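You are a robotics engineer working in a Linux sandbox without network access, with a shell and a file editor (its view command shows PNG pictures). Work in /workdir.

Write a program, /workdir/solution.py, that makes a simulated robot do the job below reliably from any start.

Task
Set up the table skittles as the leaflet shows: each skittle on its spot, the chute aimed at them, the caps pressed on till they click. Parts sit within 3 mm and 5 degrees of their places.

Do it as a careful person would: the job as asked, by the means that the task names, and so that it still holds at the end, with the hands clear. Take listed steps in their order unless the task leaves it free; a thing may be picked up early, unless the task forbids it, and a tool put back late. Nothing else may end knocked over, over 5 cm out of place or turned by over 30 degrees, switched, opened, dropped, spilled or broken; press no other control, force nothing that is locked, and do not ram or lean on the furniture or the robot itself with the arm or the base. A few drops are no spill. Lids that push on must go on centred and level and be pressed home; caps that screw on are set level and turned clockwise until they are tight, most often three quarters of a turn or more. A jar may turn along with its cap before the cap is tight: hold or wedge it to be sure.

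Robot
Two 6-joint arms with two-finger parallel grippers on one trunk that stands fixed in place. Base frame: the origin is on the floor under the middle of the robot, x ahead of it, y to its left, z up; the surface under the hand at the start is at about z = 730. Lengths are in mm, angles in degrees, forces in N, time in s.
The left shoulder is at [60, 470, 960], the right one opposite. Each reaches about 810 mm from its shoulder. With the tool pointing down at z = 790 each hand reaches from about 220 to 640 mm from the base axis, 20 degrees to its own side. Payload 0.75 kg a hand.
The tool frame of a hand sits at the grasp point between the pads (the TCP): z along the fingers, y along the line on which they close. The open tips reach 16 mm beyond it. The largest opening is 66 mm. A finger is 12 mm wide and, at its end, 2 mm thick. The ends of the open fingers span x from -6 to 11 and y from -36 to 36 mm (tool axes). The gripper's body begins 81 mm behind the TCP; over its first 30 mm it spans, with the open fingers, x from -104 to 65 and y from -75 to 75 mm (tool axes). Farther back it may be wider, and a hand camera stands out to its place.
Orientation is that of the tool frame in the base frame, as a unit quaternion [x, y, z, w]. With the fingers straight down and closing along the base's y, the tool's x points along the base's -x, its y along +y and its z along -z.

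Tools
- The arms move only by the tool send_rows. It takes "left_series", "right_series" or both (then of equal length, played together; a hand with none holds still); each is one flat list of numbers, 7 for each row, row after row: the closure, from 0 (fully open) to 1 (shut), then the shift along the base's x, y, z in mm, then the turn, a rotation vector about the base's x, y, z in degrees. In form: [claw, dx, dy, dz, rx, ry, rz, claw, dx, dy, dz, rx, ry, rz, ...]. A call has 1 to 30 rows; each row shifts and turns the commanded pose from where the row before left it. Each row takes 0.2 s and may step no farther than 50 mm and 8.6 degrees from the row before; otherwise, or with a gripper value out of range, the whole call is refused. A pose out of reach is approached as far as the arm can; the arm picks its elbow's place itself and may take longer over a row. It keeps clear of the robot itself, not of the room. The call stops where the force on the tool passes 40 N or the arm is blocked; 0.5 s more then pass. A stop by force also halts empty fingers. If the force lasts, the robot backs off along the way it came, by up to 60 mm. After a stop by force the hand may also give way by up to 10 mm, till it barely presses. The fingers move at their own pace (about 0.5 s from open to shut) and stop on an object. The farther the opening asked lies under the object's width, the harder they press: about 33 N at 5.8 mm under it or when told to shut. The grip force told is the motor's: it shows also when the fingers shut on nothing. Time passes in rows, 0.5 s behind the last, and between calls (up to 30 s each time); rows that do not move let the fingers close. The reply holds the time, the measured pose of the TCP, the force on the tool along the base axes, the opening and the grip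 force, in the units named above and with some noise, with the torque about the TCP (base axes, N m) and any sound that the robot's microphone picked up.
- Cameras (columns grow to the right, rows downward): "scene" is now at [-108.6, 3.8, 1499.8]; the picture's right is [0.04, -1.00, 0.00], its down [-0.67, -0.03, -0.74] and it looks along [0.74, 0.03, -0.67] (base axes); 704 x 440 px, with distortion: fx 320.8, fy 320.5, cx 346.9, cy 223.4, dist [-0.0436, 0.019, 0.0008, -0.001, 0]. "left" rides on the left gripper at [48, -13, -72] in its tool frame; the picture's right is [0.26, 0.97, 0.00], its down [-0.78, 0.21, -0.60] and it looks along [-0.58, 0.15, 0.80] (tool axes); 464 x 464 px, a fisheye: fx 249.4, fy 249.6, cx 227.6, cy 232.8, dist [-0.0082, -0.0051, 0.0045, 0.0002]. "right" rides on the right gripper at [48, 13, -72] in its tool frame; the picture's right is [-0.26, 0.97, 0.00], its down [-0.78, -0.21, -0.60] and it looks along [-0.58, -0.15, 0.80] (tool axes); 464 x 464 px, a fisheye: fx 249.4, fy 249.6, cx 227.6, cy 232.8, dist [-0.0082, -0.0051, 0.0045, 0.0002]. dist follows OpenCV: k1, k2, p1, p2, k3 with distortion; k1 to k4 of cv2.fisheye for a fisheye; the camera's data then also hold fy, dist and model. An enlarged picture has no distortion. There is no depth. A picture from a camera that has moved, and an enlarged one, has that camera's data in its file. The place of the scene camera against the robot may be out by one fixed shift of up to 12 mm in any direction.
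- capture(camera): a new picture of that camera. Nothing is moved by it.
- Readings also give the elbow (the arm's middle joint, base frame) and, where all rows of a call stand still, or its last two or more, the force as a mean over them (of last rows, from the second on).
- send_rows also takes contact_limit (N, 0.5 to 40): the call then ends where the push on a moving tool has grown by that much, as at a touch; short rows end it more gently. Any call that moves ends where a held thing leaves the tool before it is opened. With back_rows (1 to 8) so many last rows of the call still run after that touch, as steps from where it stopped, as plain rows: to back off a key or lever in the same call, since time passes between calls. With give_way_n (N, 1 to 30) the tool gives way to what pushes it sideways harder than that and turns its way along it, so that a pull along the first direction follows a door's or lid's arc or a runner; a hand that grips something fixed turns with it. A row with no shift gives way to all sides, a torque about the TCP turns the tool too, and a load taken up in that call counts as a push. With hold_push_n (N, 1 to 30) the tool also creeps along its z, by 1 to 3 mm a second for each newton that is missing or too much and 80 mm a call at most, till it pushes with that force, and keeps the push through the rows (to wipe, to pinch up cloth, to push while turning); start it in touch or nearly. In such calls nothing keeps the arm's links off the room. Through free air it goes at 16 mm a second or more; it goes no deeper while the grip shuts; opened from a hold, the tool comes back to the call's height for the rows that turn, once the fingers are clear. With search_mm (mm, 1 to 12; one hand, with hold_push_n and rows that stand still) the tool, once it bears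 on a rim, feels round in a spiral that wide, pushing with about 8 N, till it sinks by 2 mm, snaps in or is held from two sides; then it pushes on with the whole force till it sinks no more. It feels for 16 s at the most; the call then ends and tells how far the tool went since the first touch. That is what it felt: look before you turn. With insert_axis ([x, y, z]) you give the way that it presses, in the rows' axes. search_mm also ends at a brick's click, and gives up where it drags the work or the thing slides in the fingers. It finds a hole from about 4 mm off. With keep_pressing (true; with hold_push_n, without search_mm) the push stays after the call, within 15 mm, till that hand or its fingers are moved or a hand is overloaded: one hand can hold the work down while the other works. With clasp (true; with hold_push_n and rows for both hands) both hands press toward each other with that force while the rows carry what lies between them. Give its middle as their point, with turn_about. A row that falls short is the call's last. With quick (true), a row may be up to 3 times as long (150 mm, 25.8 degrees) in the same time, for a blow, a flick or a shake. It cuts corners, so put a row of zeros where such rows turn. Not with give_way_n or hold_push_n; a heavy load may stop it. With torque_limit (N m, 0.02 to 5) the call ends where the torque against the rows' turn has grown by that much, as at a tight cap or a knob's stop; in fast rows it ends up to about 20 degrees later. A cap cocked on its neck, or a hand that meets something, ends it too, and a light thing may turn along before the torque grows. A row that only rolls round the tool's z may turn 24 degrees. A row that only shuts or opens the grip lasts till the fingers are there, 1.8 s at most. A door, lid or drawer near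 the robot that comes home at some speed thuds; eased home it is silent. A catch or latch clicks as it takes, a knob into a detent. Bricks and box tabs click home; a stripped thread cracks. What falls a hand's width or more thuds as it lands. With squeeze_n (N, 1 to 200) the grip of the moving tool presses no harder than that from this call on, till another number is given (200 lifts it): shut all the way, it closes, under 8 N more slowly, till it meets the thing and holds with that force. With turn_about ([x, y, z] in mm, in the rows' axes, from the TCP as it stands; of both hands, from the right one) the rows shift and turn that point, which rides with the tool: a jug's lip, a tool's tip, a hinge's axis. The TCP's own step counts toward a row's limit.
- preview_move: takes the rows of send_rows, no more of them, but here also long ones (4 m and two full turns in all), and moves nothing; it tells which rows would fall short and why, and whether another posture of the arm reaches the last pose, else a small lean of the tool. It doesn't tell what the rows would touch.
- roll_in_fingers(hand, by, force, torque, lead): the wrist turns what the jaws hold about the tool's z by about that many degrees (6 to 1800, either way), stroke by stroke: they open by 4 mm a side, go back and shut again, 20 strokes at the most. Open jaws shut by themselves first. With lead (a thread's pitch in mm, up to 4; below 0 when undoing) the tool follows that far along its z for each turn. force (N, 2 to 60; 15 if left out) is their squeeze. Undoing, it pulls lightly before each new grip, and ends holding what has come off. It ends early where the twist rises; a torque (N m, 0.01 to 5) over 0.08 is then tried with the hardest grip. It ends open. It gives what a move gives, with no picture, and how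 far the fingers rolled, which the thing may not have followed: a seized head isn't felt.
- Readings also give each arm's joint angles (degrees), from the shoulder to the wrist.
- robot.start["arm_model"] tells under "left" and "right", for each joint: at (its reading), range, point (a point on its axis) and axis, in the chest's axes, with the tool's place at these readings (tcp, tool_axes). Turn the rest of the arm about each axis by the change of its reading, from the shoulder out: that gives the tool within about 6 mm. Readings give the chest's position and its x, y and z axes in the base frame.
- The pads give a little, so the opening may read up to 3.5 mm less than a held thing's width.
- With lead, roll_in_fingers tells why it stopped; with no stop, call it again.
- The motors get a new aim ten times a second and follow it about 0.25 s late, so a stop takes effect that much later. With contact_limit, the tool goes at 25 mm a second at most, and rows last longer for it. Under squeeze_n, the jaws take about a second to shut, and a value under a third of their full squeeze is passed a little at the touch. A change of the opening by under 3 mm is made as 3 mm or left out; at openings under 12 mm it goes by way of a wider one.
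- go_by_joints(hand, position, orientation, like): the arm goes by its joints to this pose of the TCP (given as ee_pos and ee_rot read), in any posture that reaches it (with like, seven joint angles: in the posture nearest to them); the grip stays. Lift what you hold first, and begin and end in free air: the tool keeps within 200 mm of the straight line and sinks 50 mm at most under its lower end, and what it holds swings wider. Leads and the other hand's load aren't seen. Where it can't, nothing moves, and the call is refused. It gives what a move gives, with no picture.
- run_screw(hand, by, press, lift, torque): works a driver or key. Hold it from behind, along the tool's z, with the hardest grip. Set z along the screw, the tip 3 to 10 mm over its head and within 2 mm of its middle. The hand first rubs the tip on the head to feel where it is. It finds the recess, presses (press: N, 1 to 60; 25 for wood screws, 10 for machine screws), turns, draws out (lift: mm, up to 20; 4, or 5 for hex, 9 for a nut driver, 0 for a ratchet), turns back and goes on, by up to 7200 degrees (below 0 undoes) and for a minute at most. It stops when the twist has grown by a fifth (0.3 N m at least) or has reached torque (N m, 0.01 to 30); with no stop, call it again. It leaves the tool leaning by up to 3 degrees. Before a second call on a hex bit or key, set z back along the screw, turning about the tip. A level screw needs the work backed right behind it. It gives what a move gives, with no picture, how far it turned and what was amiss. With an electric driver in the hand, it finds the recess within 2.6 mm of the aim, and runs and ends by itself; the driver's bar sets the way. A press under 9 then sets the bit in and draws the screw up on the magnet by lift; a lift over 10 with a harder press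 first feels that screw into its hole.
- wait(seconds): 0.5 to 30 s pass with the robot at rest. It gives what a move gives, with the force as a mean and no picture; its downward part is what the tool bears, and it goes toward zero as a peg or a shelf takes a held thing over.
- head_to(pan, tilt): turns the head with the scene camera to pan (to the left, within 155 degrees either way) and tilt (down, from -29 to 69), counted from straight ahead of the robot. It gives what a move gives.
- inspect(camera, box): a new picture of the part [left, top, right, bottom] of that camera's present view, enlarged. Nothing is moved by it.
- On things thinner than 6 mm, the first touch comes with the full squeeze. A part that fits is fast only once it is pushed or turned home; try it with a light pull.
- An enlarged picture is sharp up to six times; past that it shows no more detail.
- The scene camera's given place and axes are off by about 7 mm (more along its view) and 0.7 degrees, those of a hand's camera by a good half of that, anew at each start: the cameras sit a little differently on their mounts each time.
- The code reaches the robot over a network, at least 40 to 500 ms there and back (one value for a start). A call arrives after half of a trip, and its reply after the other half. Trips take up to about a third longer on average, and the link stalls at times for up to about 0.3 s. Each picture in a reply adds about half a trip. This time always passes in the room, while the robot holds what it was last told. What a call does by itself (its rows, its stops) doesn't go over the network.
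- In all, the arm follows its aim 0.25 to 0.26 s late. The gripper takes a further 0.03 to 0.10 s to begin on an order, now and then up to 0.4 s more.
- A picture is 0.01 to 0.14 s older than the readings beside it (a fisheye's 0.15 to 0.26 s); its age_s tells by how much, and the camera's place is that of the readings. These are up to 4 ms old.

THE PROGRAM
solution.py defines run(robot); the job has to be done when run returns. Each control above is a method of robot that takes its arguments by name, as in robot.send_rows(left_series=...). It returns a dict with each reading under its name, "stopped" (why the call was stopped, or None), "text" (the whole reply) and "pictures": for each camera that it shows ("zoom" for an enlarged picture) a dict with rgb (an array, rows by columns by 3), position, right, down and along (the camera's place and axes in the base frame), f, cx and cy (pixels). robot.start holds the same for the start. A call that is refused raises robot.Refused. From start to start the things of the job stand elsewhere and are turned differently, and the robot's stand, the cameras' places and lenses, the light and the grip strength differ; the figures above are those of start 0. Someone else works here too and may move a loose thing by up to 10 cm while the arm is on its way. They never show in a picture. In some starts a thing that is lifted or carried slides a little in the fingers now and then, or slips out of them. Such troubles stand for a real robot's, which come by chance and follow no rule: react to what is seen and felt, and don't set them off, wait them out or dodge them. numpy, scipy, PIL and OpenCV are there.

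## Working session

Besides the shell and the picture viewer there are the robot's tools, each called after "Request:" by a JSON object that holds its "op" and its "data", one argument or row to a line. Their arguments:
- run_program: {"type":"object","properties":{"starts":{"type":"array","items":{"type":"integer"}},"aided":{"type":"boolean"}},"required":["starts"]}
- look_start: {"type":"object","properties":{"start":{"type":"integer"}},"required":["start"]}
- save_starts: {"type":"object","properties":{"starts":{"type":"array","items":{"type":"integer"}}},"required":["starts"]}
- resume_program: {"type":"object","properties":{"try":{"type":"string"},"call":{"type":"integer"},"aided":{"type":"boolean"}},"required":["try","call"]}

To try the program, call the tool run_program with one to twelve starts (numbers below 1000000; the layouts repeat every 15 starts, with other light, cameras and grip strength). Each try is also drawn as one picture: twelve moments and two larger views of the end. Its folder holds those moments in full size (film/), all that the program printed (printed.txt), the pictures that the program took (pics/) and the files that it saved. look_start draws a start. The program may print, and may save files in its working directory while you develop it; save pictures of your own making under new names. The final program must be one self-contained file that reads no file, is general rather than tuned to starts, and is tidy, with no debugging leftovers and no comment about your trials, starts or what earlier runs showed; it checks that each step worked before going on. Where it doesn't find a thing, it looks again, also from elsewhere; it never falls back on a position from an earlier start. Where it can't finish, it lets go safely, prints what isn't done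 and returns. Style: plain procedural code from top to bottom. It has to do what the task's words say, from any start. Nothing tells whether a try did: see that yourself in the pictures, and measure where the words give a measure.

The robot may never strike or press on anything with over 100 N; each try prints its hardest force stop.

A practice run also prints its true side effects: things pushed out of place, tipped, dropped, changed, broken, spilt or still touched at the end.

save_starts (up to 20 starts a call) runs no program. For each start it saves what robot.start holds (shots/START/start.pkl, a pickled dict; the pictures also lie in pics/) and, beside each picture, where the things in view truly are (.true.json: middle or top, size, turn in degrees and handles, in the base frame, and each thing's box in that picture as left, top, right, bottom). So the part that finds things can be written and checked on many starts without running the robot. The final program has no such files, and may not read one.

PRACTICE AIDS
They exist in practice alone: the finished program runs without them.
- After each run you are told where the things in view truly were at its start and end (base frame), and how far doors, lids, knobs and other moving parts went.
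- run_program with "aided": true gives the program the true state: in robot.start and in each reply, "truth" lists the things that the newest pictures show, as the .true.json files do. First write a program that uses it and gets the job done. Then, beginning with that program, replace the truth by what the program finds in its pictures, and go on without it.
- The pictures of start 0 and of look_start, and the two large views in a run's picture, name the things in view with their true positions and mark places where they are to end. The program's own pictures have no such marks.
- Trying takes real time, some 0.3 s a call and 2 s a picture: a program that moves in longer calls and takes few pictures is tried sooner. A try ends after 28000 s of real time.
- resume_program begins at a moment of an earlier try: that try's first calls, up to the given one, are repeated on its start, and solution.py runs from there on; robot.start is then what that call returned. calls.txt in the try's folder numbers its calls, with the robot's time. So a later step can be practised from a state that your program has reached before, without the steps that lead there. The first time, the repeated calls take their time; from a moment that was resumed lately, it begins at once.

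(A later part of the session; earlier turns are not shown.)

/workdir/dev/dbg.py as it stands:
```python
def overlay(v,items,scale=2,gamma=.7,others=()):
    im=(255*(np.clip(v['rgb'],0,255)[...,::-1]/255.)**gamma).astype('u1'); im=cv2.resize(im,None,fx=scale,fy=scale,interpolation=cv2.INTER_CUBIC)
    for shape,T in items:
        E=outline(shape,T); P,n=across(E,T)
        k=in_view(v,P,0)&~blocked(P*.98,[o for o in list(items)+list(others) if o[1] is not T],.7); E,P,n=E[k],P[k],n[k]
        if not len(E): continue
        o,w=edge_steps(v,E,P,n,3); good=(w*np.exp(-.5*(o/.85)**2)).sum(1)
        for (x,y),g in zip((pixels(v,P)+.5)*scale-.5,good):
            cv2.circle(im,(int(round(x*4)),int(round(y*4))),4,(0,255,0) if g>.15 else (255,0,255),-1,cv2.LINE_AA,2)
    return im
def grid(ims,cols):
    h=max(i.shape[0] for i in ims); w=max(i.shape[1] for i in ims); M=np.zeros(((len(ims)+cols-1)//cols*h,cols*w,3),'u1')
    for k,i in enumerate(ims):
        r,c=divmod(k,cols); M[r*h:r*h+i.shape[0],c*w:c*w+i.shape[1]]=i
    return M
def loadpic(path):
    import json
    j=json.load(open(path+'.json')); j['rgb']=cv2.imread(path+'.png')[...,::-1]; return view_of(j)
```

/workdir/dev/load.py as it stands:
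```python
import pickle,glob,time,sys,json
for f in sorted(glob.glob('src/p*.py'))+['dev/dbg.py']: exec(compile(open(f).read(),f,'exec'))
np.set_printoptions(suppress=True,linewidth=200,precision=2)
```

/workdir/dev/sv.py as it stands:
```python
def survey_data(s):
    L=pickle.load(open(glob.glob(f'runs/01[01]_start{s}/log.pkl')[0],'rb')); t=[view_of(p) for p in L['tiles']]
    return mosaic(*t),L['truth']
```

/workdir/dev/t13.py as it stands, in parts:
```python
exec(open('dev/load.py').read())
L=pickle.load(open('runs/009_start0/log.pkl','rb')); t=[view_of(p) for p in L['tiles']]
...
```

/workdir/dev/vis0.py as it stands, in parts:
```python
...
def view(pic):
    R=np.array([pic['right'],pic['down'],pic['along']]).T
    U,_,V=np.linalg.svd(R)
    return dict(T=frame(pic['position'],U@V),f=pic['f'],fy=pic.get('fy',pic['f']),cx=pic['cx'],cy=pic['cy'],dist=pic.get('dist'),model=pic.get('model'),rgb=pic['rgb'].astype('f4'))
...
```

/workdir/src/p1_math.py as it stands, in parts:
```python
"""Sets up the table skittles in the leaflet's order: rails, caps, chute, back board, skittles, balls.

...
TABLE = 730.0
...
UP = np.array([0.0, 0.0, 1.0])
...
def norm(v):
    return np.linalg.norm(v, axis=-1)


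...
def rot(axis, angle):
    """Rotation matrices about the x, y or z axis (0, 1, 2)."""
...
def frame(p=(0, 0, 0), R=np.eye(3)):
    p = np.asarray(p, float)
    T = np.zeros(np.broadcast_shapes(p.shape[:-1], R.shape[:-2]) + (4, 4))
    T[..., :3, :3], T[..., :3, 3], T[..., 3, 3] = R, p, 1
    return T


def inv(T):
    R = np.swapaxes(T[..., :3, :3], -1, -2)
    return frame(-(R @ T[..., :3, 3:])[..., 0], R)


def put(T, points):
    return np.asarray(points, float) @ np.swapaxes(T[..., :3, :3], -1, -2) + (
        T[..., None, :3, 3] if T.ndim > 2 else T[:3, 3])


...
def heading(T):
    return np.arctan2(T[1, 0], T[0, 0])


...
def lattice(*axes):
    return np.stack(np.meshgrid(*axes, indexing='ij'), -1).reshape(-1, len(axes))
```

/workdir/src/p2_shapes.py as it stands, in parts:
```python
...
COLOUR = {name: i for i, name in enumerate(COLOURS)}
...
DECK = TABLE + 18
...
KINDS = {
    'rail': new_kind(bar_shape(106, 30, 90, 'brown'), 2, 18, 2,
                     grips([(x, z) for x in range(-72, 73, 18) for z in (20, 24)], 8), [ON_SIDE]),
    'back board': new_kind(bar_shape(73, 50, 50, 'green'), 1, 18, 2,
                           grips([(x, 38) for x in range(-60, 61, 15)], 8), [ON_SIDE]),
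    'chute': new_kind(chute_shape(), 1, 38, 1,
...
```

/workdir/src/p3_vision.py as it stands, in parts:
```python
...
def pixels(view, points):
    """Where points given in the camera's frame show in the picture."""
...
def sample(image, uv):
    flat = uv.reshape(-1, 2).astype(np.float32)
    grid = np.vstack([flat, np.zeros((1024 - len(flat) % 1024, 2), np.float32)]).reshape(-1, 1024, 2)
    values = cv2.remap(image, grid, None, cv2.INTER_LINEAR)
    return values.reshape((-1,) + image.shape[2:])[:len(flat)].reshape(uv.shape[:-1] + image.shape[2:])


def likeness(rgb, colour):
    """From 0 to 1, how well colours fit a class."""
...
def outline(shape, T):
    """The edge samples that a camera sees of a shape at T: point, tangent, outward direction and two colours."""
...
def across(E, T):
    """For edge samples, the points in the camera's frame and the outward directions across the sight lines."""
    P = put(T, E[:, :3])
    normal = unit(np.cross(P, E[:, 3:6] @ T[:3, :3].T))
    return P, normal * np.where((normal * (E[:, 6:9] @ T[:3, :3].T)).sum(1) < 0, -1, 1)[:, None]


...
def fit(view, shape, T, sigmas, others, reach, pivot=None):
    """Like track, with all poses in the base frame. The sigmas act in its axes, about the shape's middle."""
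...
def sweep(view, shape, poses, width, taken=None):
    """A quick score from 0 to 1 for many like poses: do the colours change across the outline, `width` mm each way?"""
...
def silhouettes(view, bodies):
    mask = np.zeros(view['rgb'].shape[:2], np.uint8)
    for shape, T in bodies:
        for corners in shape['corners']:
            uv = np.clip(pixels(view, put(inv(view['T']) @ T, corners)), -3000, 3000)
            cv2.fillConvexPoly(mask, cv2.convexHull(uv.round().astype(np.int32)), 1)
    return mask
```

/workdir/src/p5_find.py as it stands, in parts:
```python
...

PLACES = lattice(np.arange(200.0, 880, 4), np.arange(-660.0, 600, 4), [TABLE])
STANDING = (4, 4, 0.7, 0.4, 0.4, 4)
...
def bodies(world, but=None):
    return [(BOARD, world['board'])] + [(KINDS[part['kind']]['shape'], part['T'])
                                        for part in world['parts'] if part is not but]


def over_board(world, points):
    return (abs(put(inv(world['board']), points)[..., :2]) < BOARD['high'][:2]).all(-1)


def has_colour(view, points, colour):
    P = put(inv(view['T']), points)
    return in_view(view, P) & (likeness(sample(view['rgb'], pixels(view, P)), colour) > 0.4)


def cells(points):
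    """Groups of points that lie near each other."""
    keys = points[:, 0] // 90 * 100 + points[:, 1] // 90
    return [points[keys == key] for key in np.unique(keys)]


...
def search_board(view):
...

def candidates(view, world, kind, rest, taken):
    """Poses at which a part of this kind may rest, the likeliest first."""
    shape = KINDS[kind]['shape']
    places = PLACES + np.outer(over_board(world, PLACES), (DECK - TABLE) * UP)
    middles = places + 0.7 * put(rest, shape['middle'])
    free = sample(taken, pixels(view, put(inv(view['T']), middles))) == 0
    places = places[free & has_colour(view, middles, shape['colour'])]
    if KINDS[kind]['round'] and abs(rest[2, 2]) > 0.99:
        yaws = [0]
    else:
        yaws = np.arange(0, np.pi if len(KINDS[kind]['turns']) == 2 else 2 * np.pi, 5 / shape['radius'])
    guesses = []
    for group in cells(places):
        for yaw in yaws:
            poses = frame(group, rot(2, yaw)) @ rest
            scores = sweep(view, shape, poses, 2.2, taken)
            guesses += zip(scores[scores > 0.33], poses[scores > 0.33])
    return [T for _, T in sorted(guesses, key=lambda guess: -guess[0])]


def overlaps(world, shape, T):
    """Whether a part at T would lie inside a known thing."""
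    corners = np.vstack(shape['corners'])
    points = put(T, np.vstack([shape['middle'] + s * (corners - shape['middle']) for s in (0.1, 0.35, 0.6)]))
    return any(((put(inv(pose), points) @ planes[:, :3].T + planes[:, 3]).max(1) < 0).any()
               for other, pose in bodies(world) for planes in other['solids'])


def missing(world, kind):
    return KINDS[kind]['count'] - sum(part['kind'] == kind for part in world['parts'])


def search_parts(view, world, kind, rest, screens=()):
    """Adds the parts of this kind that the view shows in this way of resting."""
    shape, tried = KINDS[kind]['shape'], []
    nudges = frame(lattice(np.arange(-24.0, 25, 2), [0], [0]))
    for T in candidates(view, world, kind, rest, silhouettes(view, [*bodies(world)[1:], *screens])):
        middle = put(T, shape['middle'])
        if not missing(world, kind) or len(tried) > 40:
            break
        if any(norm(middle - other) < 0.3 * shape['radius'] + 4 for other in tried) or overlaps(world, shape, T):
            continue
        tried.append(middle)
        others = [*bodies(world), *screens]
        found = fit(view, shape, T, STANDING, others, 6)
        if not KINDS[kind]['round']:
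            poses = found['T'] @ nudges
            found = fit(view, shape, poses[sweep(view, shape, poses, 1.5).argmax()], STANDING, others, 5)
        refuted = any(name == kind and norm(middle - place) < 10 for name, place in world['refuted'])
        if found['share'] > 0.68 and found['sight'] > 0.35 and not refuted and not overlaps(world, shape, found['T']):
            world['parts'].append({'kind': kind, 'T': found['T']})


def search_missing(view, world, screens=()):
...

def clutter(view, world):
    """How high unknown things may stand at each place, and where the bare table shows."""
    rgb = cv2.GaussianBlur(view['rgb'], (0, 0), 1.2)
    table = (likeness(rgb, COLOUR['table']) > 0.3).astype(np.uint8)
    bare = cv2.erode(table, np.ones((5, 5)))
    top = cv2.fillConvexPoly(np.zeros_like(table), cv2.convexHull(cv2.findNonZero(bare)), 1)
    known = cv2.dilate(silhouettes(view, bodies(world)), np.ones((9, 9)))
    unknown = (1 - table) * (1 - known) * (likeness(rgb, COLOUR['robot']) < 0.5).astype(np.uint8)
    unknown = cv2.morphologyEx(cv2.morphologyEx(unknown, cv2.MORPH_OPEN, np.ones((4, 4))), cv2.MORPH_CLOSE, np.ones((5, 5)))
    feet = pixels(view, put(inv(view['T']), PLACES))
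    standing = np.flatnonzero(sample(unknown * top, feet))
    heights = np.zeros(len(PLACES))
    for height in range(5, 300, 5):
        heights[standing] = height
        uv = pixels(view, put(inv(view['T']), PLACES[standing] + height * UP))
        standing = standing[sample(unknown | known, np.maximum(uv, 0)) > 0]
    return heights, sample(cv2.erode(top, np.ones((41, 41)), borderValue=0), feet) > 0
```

View /workdir/v/a.png

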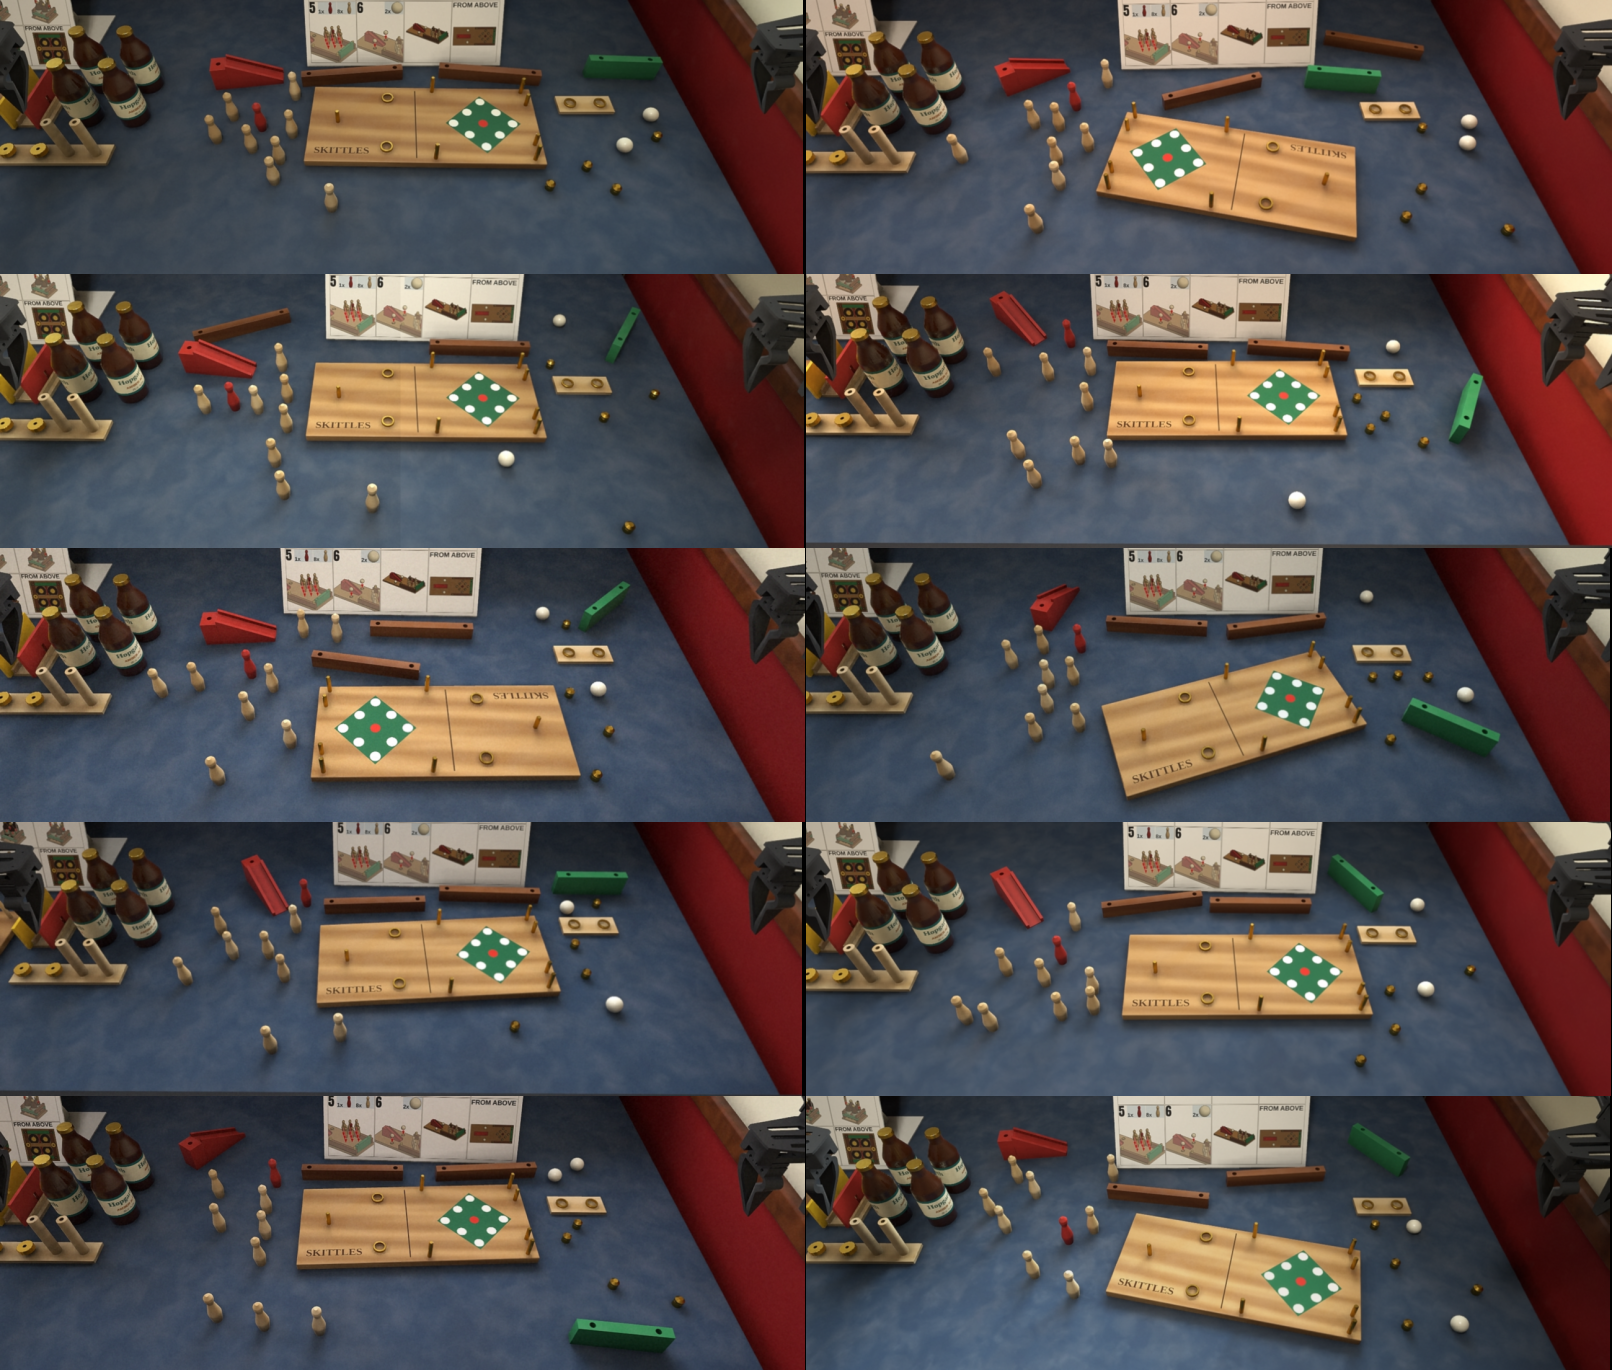

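```bash
cd /workdir && python - <<'E'
import re
s=open('src/p5_find.py').read()
s=s.replace('''def missing(world, kind):''','''def lies_loose(view, world, shape, T):
    """Whether mostly the table or known things show around a part at T."""
    T = inv(view['T']) @ T
    P, out = across(outline(shape, T), T)
    uv = pixels(view, P + 4 * out)
    known = sample(silhouettes(view, bodies(world)), uv) > 0
    return np.mean(known | (likeness(sample(view['rgb'], uv), COLOUR['table']) > 0.3)) > 0.55


def missing(world, kind):''')
s=s.replace('''        if found['share'] > 0.68 and found['sight'] > 0.35 and not refuted and not overlaps(world, shape, found['T']):
            world''','''        if (found['share'] > 0.68 and found['sight'] > 0.35 and not refuted
                and not overlaps(world, shape, found['T']) and lies_loose(view, world, shape, found['T'])):
            world''')
open('src/p5_find.py','w').write(s)
E
cat > dev/t14.py <<'E'
exec(open('dev/load.py').read()); exec(open('dev/sv.py').read())
NAMES={'side rail':'rail','green back board':'back board','red chute':'chute','cream ball':'ball'}
for s in map(int,sys.argv[1:]):
    v,truth=survey_data(s); t0=time.time()
    f=search_board(v)
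    B=frame([*f['T'][:2,3],DECK],rot(2,heading(f['T']))); v['T']=B@inv(f['T'])@v['T']
    world=dict(board=B,parts=[],refuted=[])
    search_missing(v,world); dt=time.time()-t0
    A=[];Bp=[];miss=[]
    for t in truth[1:]:
        k=NAMES.get(t['name'],t['name']); c=[put(p['T'],KINDS[k]['shape']['middle']) for p in world['parts'] if p['kind']==k]
        c=min(c,key=lambda c:norm(c-t['centre']),default=np.zeros(3))
        if norm(c-t['centre'])<35: A.append(c[:2]);Bp.append(t['centre'][:2])
        else: miss.append(k)
    A=np.array(A);Bp=np.array(Bp); M=np.linalg.lstsq(np.c_[A,np.ones(len(A))],Bp,rcond=None)[0]; res=norm(np.c_[A,np.ones(len(A))]@M-Bp)
    sh=[fit(v,KINDS[p['kind']]['shape'],p['T'],STANDING,bodies(world,p),3)['share'] for p in world['parts']]
    print(s,'t %.0f board %.2f'%(dt,f['share']),'miss',miss,[k for k in KINDS if missing(world,k)],'shift',(A-Bp).mean(0),'raw dev %.1f affine res %.1f'%(norm(A-Bp-(A-Bp).mean(0)).max(),res.max()),'minshare %.2f'%min(sh),[p['T'][:2,3].round().astype(int).tolist() for p in world['parts'] if p['kind']=='cap'],flush=True)
    world['clutter'],world['bare']=clutter(v,world)
    pickle.dump((v,world),open(f'dev/w{s}.pkl','wb'))
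E
export OMP_NUM_THREADS=1 OPENBLAS_NUM_THREADS=1; python dev/t14.py 0 1 2 3 4 5 6 7 > /tmp/a & python dev/t14.py 8 9 10 11 12 13 14 > /tmp/b; wait; cat /tmp/a /tmp/b
```

```text
0 t 59 board 0.88 miss ['rail', 'rail', 'chute'] ['rail', 'chute'] shift [ 7.25 16.24] raw dev 2.0 affine res 0.9 minshare 0.73 [[387, -376], [502, -388], [672, -68], [369, -438]]
1 t 42 board 0.88 miss ['rail', 'rail', 'back board'] ['rail', 'back board'] shift [-0.55 -6.65] raw dev 10.8 affine res 6.4 minshare 0.76 [[422, -370], [373, -408], [381, -294], [491, -522]]
2 t 36 board 0.85 miss [] [] shift [-14.53   0.71] raw dev 11.0 affine res 9.2 minshare 0.73 [[518, -450], [321, -362], [378, -406], [297, -524]]
3 t 50 board 0.85 miss ['rail', 'chute'] ['rail', 'chute'] shift [-4.79 -4.39] raw dev 20.3 affine res 11.8 minshare 0.72 [[484, -423], [627, -352], [543, -541], [256, -394]]
4 t 59 board 0.80 miss ['rail', 'rail', 'chute'] ['rail', 'chute'] shift [11.28  3.51] raw dev 2.1 affine res 0.7 minshare 0.98 [[531, -328], [456, -336], [425, -427], [487, -372]]
5 t 34 board 0.88 miss [] [] shift [-4.13 -2.04] raw dev 10.7 affine res 9.4 minshare 0.70 [[659, -388], [298, 110], [315, 109], [474, -350]]
6 t 45 board 0.90 miss ['chute'] ['chute'] shift [-0.4   8.13] raw dev 19.9 affine res 17.5 minshare 0.68 [[518, -467], [373, -355], [517, -359], [522, -409]]
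7 t 54 board 0.86 miss ['rail', 'chute'] ['rail', 'chute'] shift [  8.1  -18.67] raw dev 8.4 affine res 0.7 minshare 0.69 [[530, -379], [344, -228], [409, -308], [677, -334]]
8 t 53 board 0.86 miss ['chute'] ['chute'] shift [-6.63  0.6 ] raw dev 4.8 affine res 3.8 minshare 0.71 [[346, -355], [369, -307], [428, -369], [286, -282]]
9 t 60 board 0.89 miss ['rail', 'chute'] ['rail', 'chute'] shift [-8.11 12.68] raw dev 1.9 affine res 0.7 minshare 0.99 [[378, -404], [342, -504], [517, -375], [483, -346]]
10 t 49 board 0.88 miss ['rail', 'chute'] ['rail', 'chute'] shift [5.15 1.88] raw dev 6.4 affine res 1.0 minshare 0.77 [[374, -515], [528, -371], [294, -276], [273, -271]]
11 t 41 board 0.83 miss ['rail', 'rail'] ['rail'] shift [-4.05  5.62] raw dev 12.4 affine res 8.5 minshare 0.73 [[345, -424], [515, -461], [419, -265], [361, -363]]
12 t 39 board 0.88 miss ['chute'] ['chute'] shift [-11.26 -10.11] raw dev 8.4 affine res 0.9 minshare 0.74 [[510, -423], [254, -255], [382, -360], [298, -272]]
13 t 53 board 0.89 miss ['chute'] ['chute'] shift [-4.95  3.15] raw dev 4.3 affine res 4.2 minshare 0.82 [[488, -527], [544, -495], [383, -393], [624, -331]]
14 t 57 board 0.84 miss ['rail', 'rail', 'chute'] ['rail', 'chute'] shift [-8.21 -0.82] raw dev 2.2 affine res 1.0 minshare 0.93 [[296, -363], [367, -497], [354, -379], [646, -300]]
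```

```bash
cd /workdir && python - <<'E'
s=open('src/p5_find.py').read()
a=s.index('def candidates('); b=s.index('def clutter(')
s=s[:a]+'''def candidates(view, world, kind, rest, places, taken):
    """Poses at which a part of this kind may rest, the likeliest first."""
    shape = KINDS[kind]['shape']
    middles = places + 0.7 * put(rest, shape['middle'])
    free = sample(taken, pixels(view, put(inv(view['T']), middles))) == 0
    places = places[free & has_colour(view, middles, shape['colour'])]
    if KINDS[kind]['round'] and abs(rest[2, 2]) > 0.99:
        yaws = [0]
    else:
        yaws = np.arange(0, np.pi if len(KINDS[kind]['turns']) == 2 else 2 * np.pi, 5 / shape['radius'])
    guesses = []
    for group in cells(places):
        for yaw in yaws:
            poses = frame(group, rot(2, yaw)) @ rest
            scores = sweep(view, shape, poses, 2.2, taken)
            guesses += zip(scores[scores > 0.33], poses[scores > 0.33])
    return [T for _, T in sorted(guesses, key=lambda guess: -guess[0])]


def overlaps(others, shape, T):
    """Whether a part at T would lie inside one of the other bodies."""
    corners = np.vstack(shape['corners'])
    points = put(T, np.vstack([shape['middle'] + s * (corners - shape['middle']) for s in (0.1, 0.35, 0.6)]))
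    return any(((put(inv(pose), points) @ planes[:, :3].T + planes[:, 3]).max(1) < 0).any()
               for other, pose in others for planes in other['solids'])


def lies_loose(view, world, shape, T):
    """Whether mostly the table or known things show around a part at T."""
    own = silhouettes(view, [(shape, T)])
    width = 2 * int(3 * view['f'] / norm(T[:3, 3] - view['T'][:3, 3])) + 1
    near = cv2.dilate(own, np.ones((width, width)))
    around = cv2.dilate(near, np.ones((width, width))) > near
    known = silhouettes(view, bodies(world))[around] > 0
    return np.mean(known | (likeness(view['rgb'][around], COLOUR['table']) > 0.3)) > 0.55


def missing(world, kind):
    return KINDS[kind]['count'] - sum(part['kind'] == kind for part in world['parts'])


def search_parts(view, world, kind, rest, places, screens, least):
    """Adds the parts of this kind that rest so at these places and show at least that share of their outline."""
    shape, tried = KINDS[kind]['shape'], []
    nudges = frame(lattice(np.arange(-24.0, 25, 2), [0], [0]))
    for T in candidates(view, world, kind, rest, places, silhouettes(view, [*bodies(world)[1:], *screens])):
        middle, others = put(T, shape['middle']), [*bodies(world), *screens]
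        if not missing(world, kind) or len(tried) > 30:
            break
        if any(norm(middle - other) < 0.3 * shape['radius'] + 4 for other in tried) or overlaps(others, shape, T):
            continue
        tried.append(middle)
        found = fit(view, shape, T, STANDING, others, 6)
        if not KINDS[kind]['round']:
            poses = found['T'] @ nudges
            found = fit(view, shape, poses[sweep(view, shape, poses, 1.5).argmax()], STANDING, others, 5)
        refuted = any(name == kind and norm(middle - place) < 10 for name, place in world['refuted'])
        if (found['share'] > least and found['sight'] > 0.35 and not refuted
                and not overlaps(others, shape, found['T']) and lies_loose(view, world, shape, found['T'])):
            world['parts'].append({'kind': kind, 'T': found['T']})


def search_missing(view, world, screens=()):
    """Seeks the missing parts: clear sightings before poor ones, upright before fallen, the table before the board."""
    aboard = over_board(world, PLACES)
    for least in (0.88, 0.7):
        for way in range(4):
            for places in (PLACES[~aboard], PLACES[aboard] + (DECK - TABLE) * UP):
                for kind, about in KINDS.items():
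                    before = None
                    while way < len(about['rests']) and missing(world, kind) not in (0, before):
                        before = missing(world, kind)
                        search_parts(view, world, kind, about['rests'][way], places, screens, least)


'''+s[b:]
open('src/p5_find.py','w').write(s)
E
export OMP_NUM_THREADS=1 OPENBLAS_NUM_THREADS=1; python dev/t14.py 0 1 2 3 4 5 6 7 > /tmp/a & python dev/t14.py 8 9 10 11 12 13 14 > /tmp/b; wait; cat /tmp/a /tmp/b
```

```text
0 t 19 board 0.88 miss ['red skittle'] [] shift [ 7.24 16.27] raw dev 2.0 affine res 1.1 minshare 0.90 [[387, -376], [502, -388], [369, -438], [269, -251]]
1 t 14 board 0.88 miss [] [] shift [-1.63 -6.74] raw dev 1.3 affine res 0.7 minshare 0.93 [[422, -370], [373, -408], [381, -294], [491, -522]]
2 t 16 board 0.85 miss [] [] shift [-15.25   0.3 ] raw dev 3.9 affine res 1.1 minshare 0.93 [[518, -450], [321, -362], [378, -406], [297, -524]]
3 t 18 board 0.85 miss [] [] shift [-5.4  -3.06] raw dev 5.7 affine res 1.5 minshare 0.78 [[484, -423], [256, -394], [542, -541], [627, -352]]
4 t 47 board 0.80 miss ['rail'] ['rail'] shift [11.36  3.43] raw dev 2.2 affine res 0.7 minshare 0.96 [[531, -328], [456, -336], [425, -427], [487, -372]]
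5 t 18 board 0.88 miss [] [] shift [-4.93 -2.07] raw dev 2.6 affine res 1.5 minshare 0.82 [[474, -350], [388, -398], [301, -351], [659, -388]]
6 t 15 board 0.90 miss [] [] shift [-0.21  6.8 ] raw dev 5.2 affine res 1.2 minshare 0.92 [[518, -467], [373, -355], [517, -359], [522, -409]]
7 t 18 board 0.86 miss [] [] shift [  8.03 -18.96] raw dev 8.2 affine res 0.7 minshare 0.69 [[530, -379], [344, -228], [456, -381], [409, -308]]
8 t 15 board 0.86 miss [] [] shift [-6.92  0.56] raw dev 2.3 affine res 1.0 minshare 0.92 [[346, -355], [428, -369], [286, -282], [477, -535]]
9 t 15 board 0.89 miss [] [] shift [-8.05 12.69] raw dev 2.0 affine res 0.7 minshare 0.96 [[378, -404], [342, -504], [517, -375], [483, -346]]
10 t 26 board 0.88 miss [] [] shift [5.12 1.68] raw dev 6.3 affine res 1.0 minshare 0.86 [[374, -515], [528, -371], [432, -385], [305, -370]]
11 t 15 board 0.83 miss [] [] shift [-4.88  5.26] raw dev 3.5 affine res 1.4 minshare 0.97 [[345, -424], [515, -461], [361, -363], [462, -346]]
12 t 17 board 0.88 miss [] [] shift [-9.41 -9.66] raw dev 27.0 affine res 23.9 minshare 0.94 [[510, -423], [254, -255], [382, -360], [228, -294]]
13 t 19 board 0.89 miss [] [] shift [-5.24  3.2 ] raw dev 2.7 affine res 0.9 minshare 0.58 [[488, -527], [544, -495], [383, -393], [428, -286]]
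14 t 42 board 0.84 miss ['rail'] ['rail'] shift [-8.21 -0.72] raw dev 2.3 affine res 0.9 minshare 0.93 [[296, -363], [367, -497], [354, -379], [646, -300]]
```

```bash
cd /workdir && cat > dev/t15.py <<'E'
exec(open('dev/load.py').read())
ims=[]
for s in sys.argv[1:]:
    v,world=pickle.load(open(f'dev/w{s}.pkl','rb'))
    ims.append(overlay(v,[(sh,inv(v['T'])@T) for sh,T in bodies(world)],1.5)[:,330:1700])
cv2.imwrite('v/a.png',grid(ims,1))
E
python dev/t15.py 0 4 12
```

```text
(no output)
```

View /workdir/v/a.png

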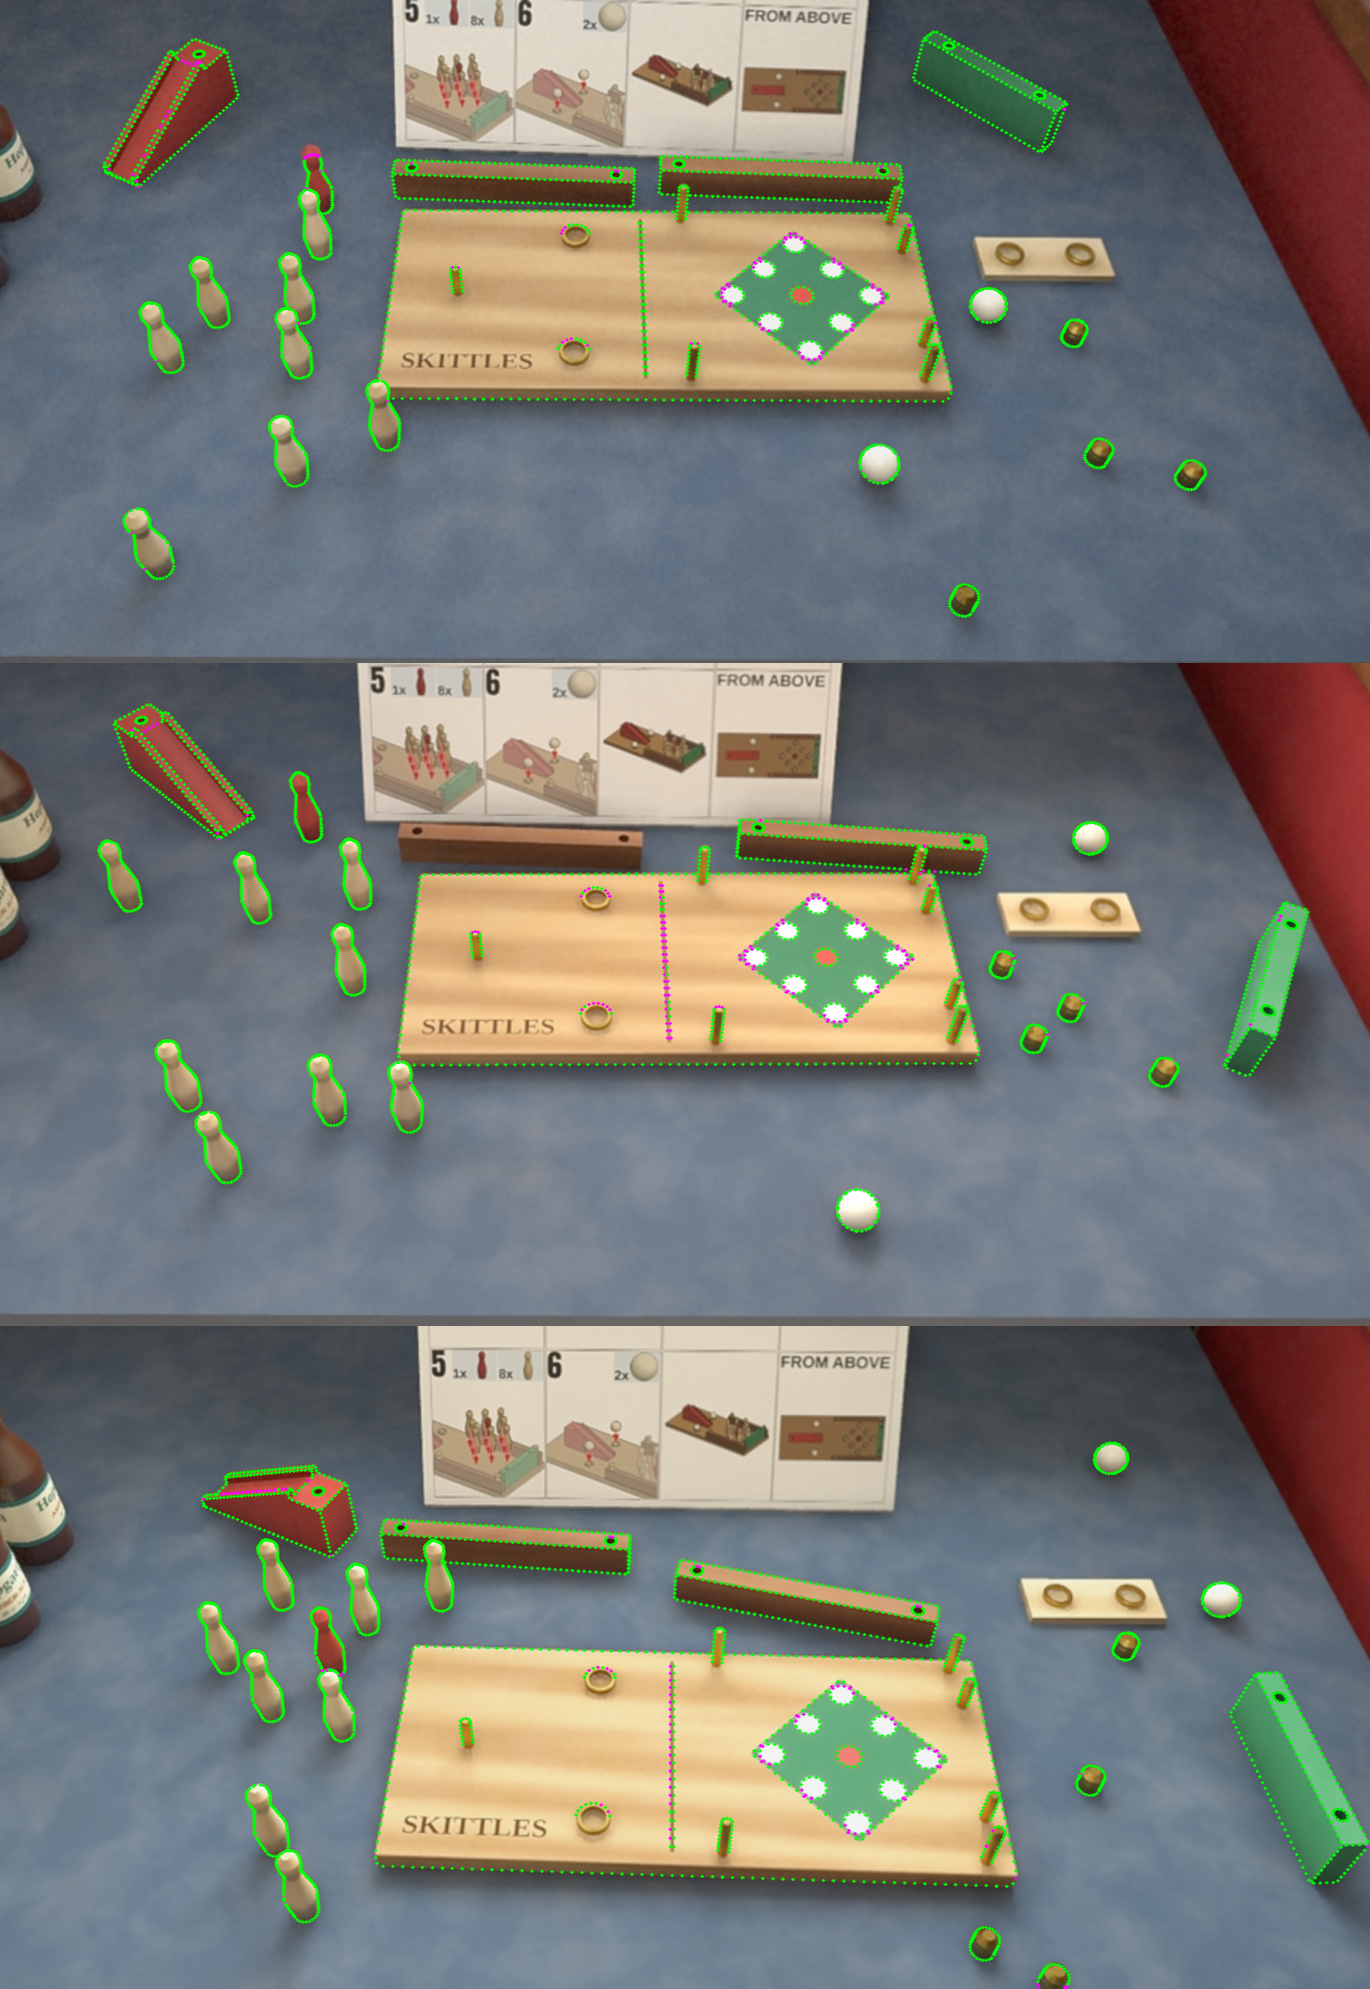

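```bash
cd /workdir && python - <<'E'
s=open('src/p5_find.py').read()
a=s.index('def search_missing(')
s=s[:a]+'''def search_missing(view, world, screens=()):
    """Seeks the missing parts: clear sightings before poor ones, upright before fallen, the table before the board."""
    aboard = over_board(world, PLACES)
    for least in (0.88, 0.7):
        for way in range(4):
            for places in (PLACES[~aboard], PLACES[aboard] + (DECK - TABLE) * UP):
                known = None
                while known != len(world['parts']):
                    known = len(world['parts'])
                    for kind, about in KINDS.items():
                        if way < len(about['rests']) and missing(world, kind):
                            search_parts(view, world, kind, about['rests'][way], places, screens, least)


def square(size):
    return np.ones((size, size), np.uint8)


def clutter(view, world):
    """How high unknown things may stand at each place, and where the table's top lies."""
    rgb = cv2.GaussianBlur(view['rgb'], (0, 0), 1.2)
    table = (likeness(rgb, COLOUR['table']) > 0.3).astype(np.uint8)
    _, labels, sizes, _ = cv2.connectedComponentsWithStats(cv2.erode(table, square(9)))
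    widest = (labels == 1 + sizes[1:, 4].argmax()).astype(np.uint8)
    top = cv2.fillConvexPoly(np.zeros_like(table), cv2.convexHull(cv2.findNonZero(widest)), 1)
    known = cv2.dilate(silhouettes(view, bodies(world)), square(9))
    unknown = cv2.morphologyEx((1 - table) * (1 - known), cv2.MORPH_OPEN, square(4))
    unknown = cv2.morphologyEx(unknown, cv2.MORPH_CLOSE, square(5))
    white = cv2.morphologyEx((likeness(rgb, COLOUR['white']) > 0.3) * unknown, cv2.MORPH_CLOSE, square(25))
    paper = cv2.dilate(cv2.morphologyEx(white, cv2.MORPH_OPEN, square(45)), square(25))

    feet = pixels(view, put(inv(view['T']), PLACES))
    standing = np.flatnonzero(sample(unknown * top, feet))
    heights = np.zeros(len(PLACES), np.float32)
    for height in range(5, 300, 5):
        heights[standing] = height
        uv = pixels(view, put(inv(view['T']), PLACES[standing] + height * UP))
        standing = standing[sample(unknown | known, np.maximum(uv, 0)) > 0]
    heights, leans_back = heights.reshape(ROWS, -1), sample(paper, feet).reshape(ROWS, -1) > 0
    for i in range(1, ROWS):
        heights[i] = np.where(leans_back[i], np.minimum(heights[i], heights[i - 1] + 11), heights[i])
    return heights, sample(top, feet).reshape(ROWS, -1)
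'''
s=s.replace("COLOUR['table']) > 0.3)) > 0.55","COLOUR['table']) > 0.3)) > 0.3")
s=s.replace('''PLACES = lattice(np.arange(200.0, 880, 4), np.arange(-660.0, 600, 4), [TABLE])''','''ROWS, COLUMNS, CORNER = 180, 340, np.array([180.0, -680.0])
PLACES = lattice(CORNER[0] + 4 * np.arange(ROWS), CORNER[1] + 4 * np.arange(COLUMNS), [TABLE])''')
open('src/p5_find.py','w').write(s)
E
export OMP_NUM_THREADS=1 OPENBLAS_NUM_THREADS=1; python dev/t14.py 0 1 2 3 4 5 6 7 > /tmp/a & python dev/t14.py 8 9 10 11 12 13 14 > /tmp/b; wait; cat /tmp/a /tmp/b | cut -c1-170
cat > dev/t16.py <<'E'
exec(open('dev/load.py').read())
ims=[]
for s in sys.argv[1:]:
    v,world=pickle.load(open(f'dev/w{s}.pkl','rb'))
    h,top=clutter(v,world)
    ims.append(cv2.resize(cv2.applyColorMap((h[::-1,::-1]*.75+25*top[::-1,::-1]).clip(0,255).astype('u1'),cv2.COLORMAP_JET),None,fx=1.3,fy=1.3))
cv2.imwrite('v/a.png',grid(ims,3))
E
python dev/t16.py 0 1 2 3 4 5 6 7 8 9 10 11 12 13 14
python - <<'E'
import pickle
st=pickle.load(open('shots/0/start.pkl','rb'))
m=st['arm_model']['right']
print([(j['at'],j['range']) for j in (m['joints'] if isinstance(m,dict) and 'joints' in m else m)] if 1 else 0)
E
```

```text
0 t 19 board 0.88 miss [] [] shift [ 7.31 16.31] raw dev 2.1 affine res 1.1 minshare 0.88 [[387, -376], [502, -388], [475, 667], [369, -438]]
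1 t 18 board 0.88 miss [] [] shift [-1.63 -6.74] raw dev 1.3 affine res 0.7 minshare 0.93 [[422, -370], [373, -408], [381, -294], [491, -522]]
2 t 19 board 0.85 miss [] [] shift [-15.25   0.3 ] raw dev 3.9 affine res 1.1 minshare 0.93 [[518, -450], [321, -362], [378, -406], [297, -524]]
3 t 25 board 0.85 miss [] [] shift [-5.4  -3.06] raw dev 5.7 affine res 1.5 minshare 0.78 [[484, -423], [256, -394], [537, -536], [627, -352]]
4 t 20 board 0.80 miss [] [] shift [11.35  3.41] raw dev 2.2 affine res 0.7 minshare 0.96 [[531, -328], [456, -336], [425, -427], [487, -372]]
5 t 20 board 0.88 miss [] [] shift [-4.93 -2.07] raw dev 2.6 affine res 1.5 minshare 0.91 [[474, -350], [388, -398], [301, -351], [458, 659]]
6 t 18 board 0.90 miss [] [] shift [-0.21  6.8 ] raw dev 5.2 affine res 1.2 minshare 0.92 [[518, -467], [373, -355], [517, -359], [522, -409]]
7 t 18 board 0.86 miss [] [] shift [  8.03 -18.96] raw dev 8.2 affine res 0.7 minshare 0.90 [[530, -379], [344, -228], [456, -381], [838, 593]]
8 t 18 board 0.86 miss [] [] shift [-6.92  0.56] raw dev 2.3 affine res 1.0 minshare 0.92 [[346, -355], [428, -369], [286, -282], [477, -535]]
9 t 19 board 0.89 miss [] [] shift [-8.05 12.69] raw dev 2.0 affine res 0.7 minshare 0.96 [[378, -404], [342, -504], [517, -375], [483, -346]]
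10 t 26 board 0.88 miss ['pale skittle'] [] shift [5.05 1.56] raw dev 6.2 affine res 1.0 minshare 0.90 [[374, -515], [528, -371], [432, -385], [305, -370]]
11 t 21 board 0.83 miss [] [] shift [-4.88  5.26] raw dev 3.5 affine res 1.4 minshare 0.97 [[345, -424], [515, -461], [361, -363], [462, -346]]
12 t 18 board 0.88 miss [] [] shift [-11.02 -10.23] raw dev 8.6 affine res 0.9 minshare 0.94 [[510, -423], [254, -255], [382, -360], [228, -294]]
13 t 22 board 0.89 miss [] [] shift [-5.24  3.2 ] raw dev 2.7 affine res 0.9 minshare 0.58 [[488, -527], [544, -495], [383, -393], [428, -286]]
14 t 17 board 0.84 miss [] [] shift [-8.15 -0.72] raw dev 2.3 affine res 0.9 minshare 0.95 [[296, -363], [367, -497], [354, -379], [407, -478]]Traceback (most recent call last):
  File "<stdin>", line 4, in <module>
TypeError: string indices must be integers, not 'str'
```

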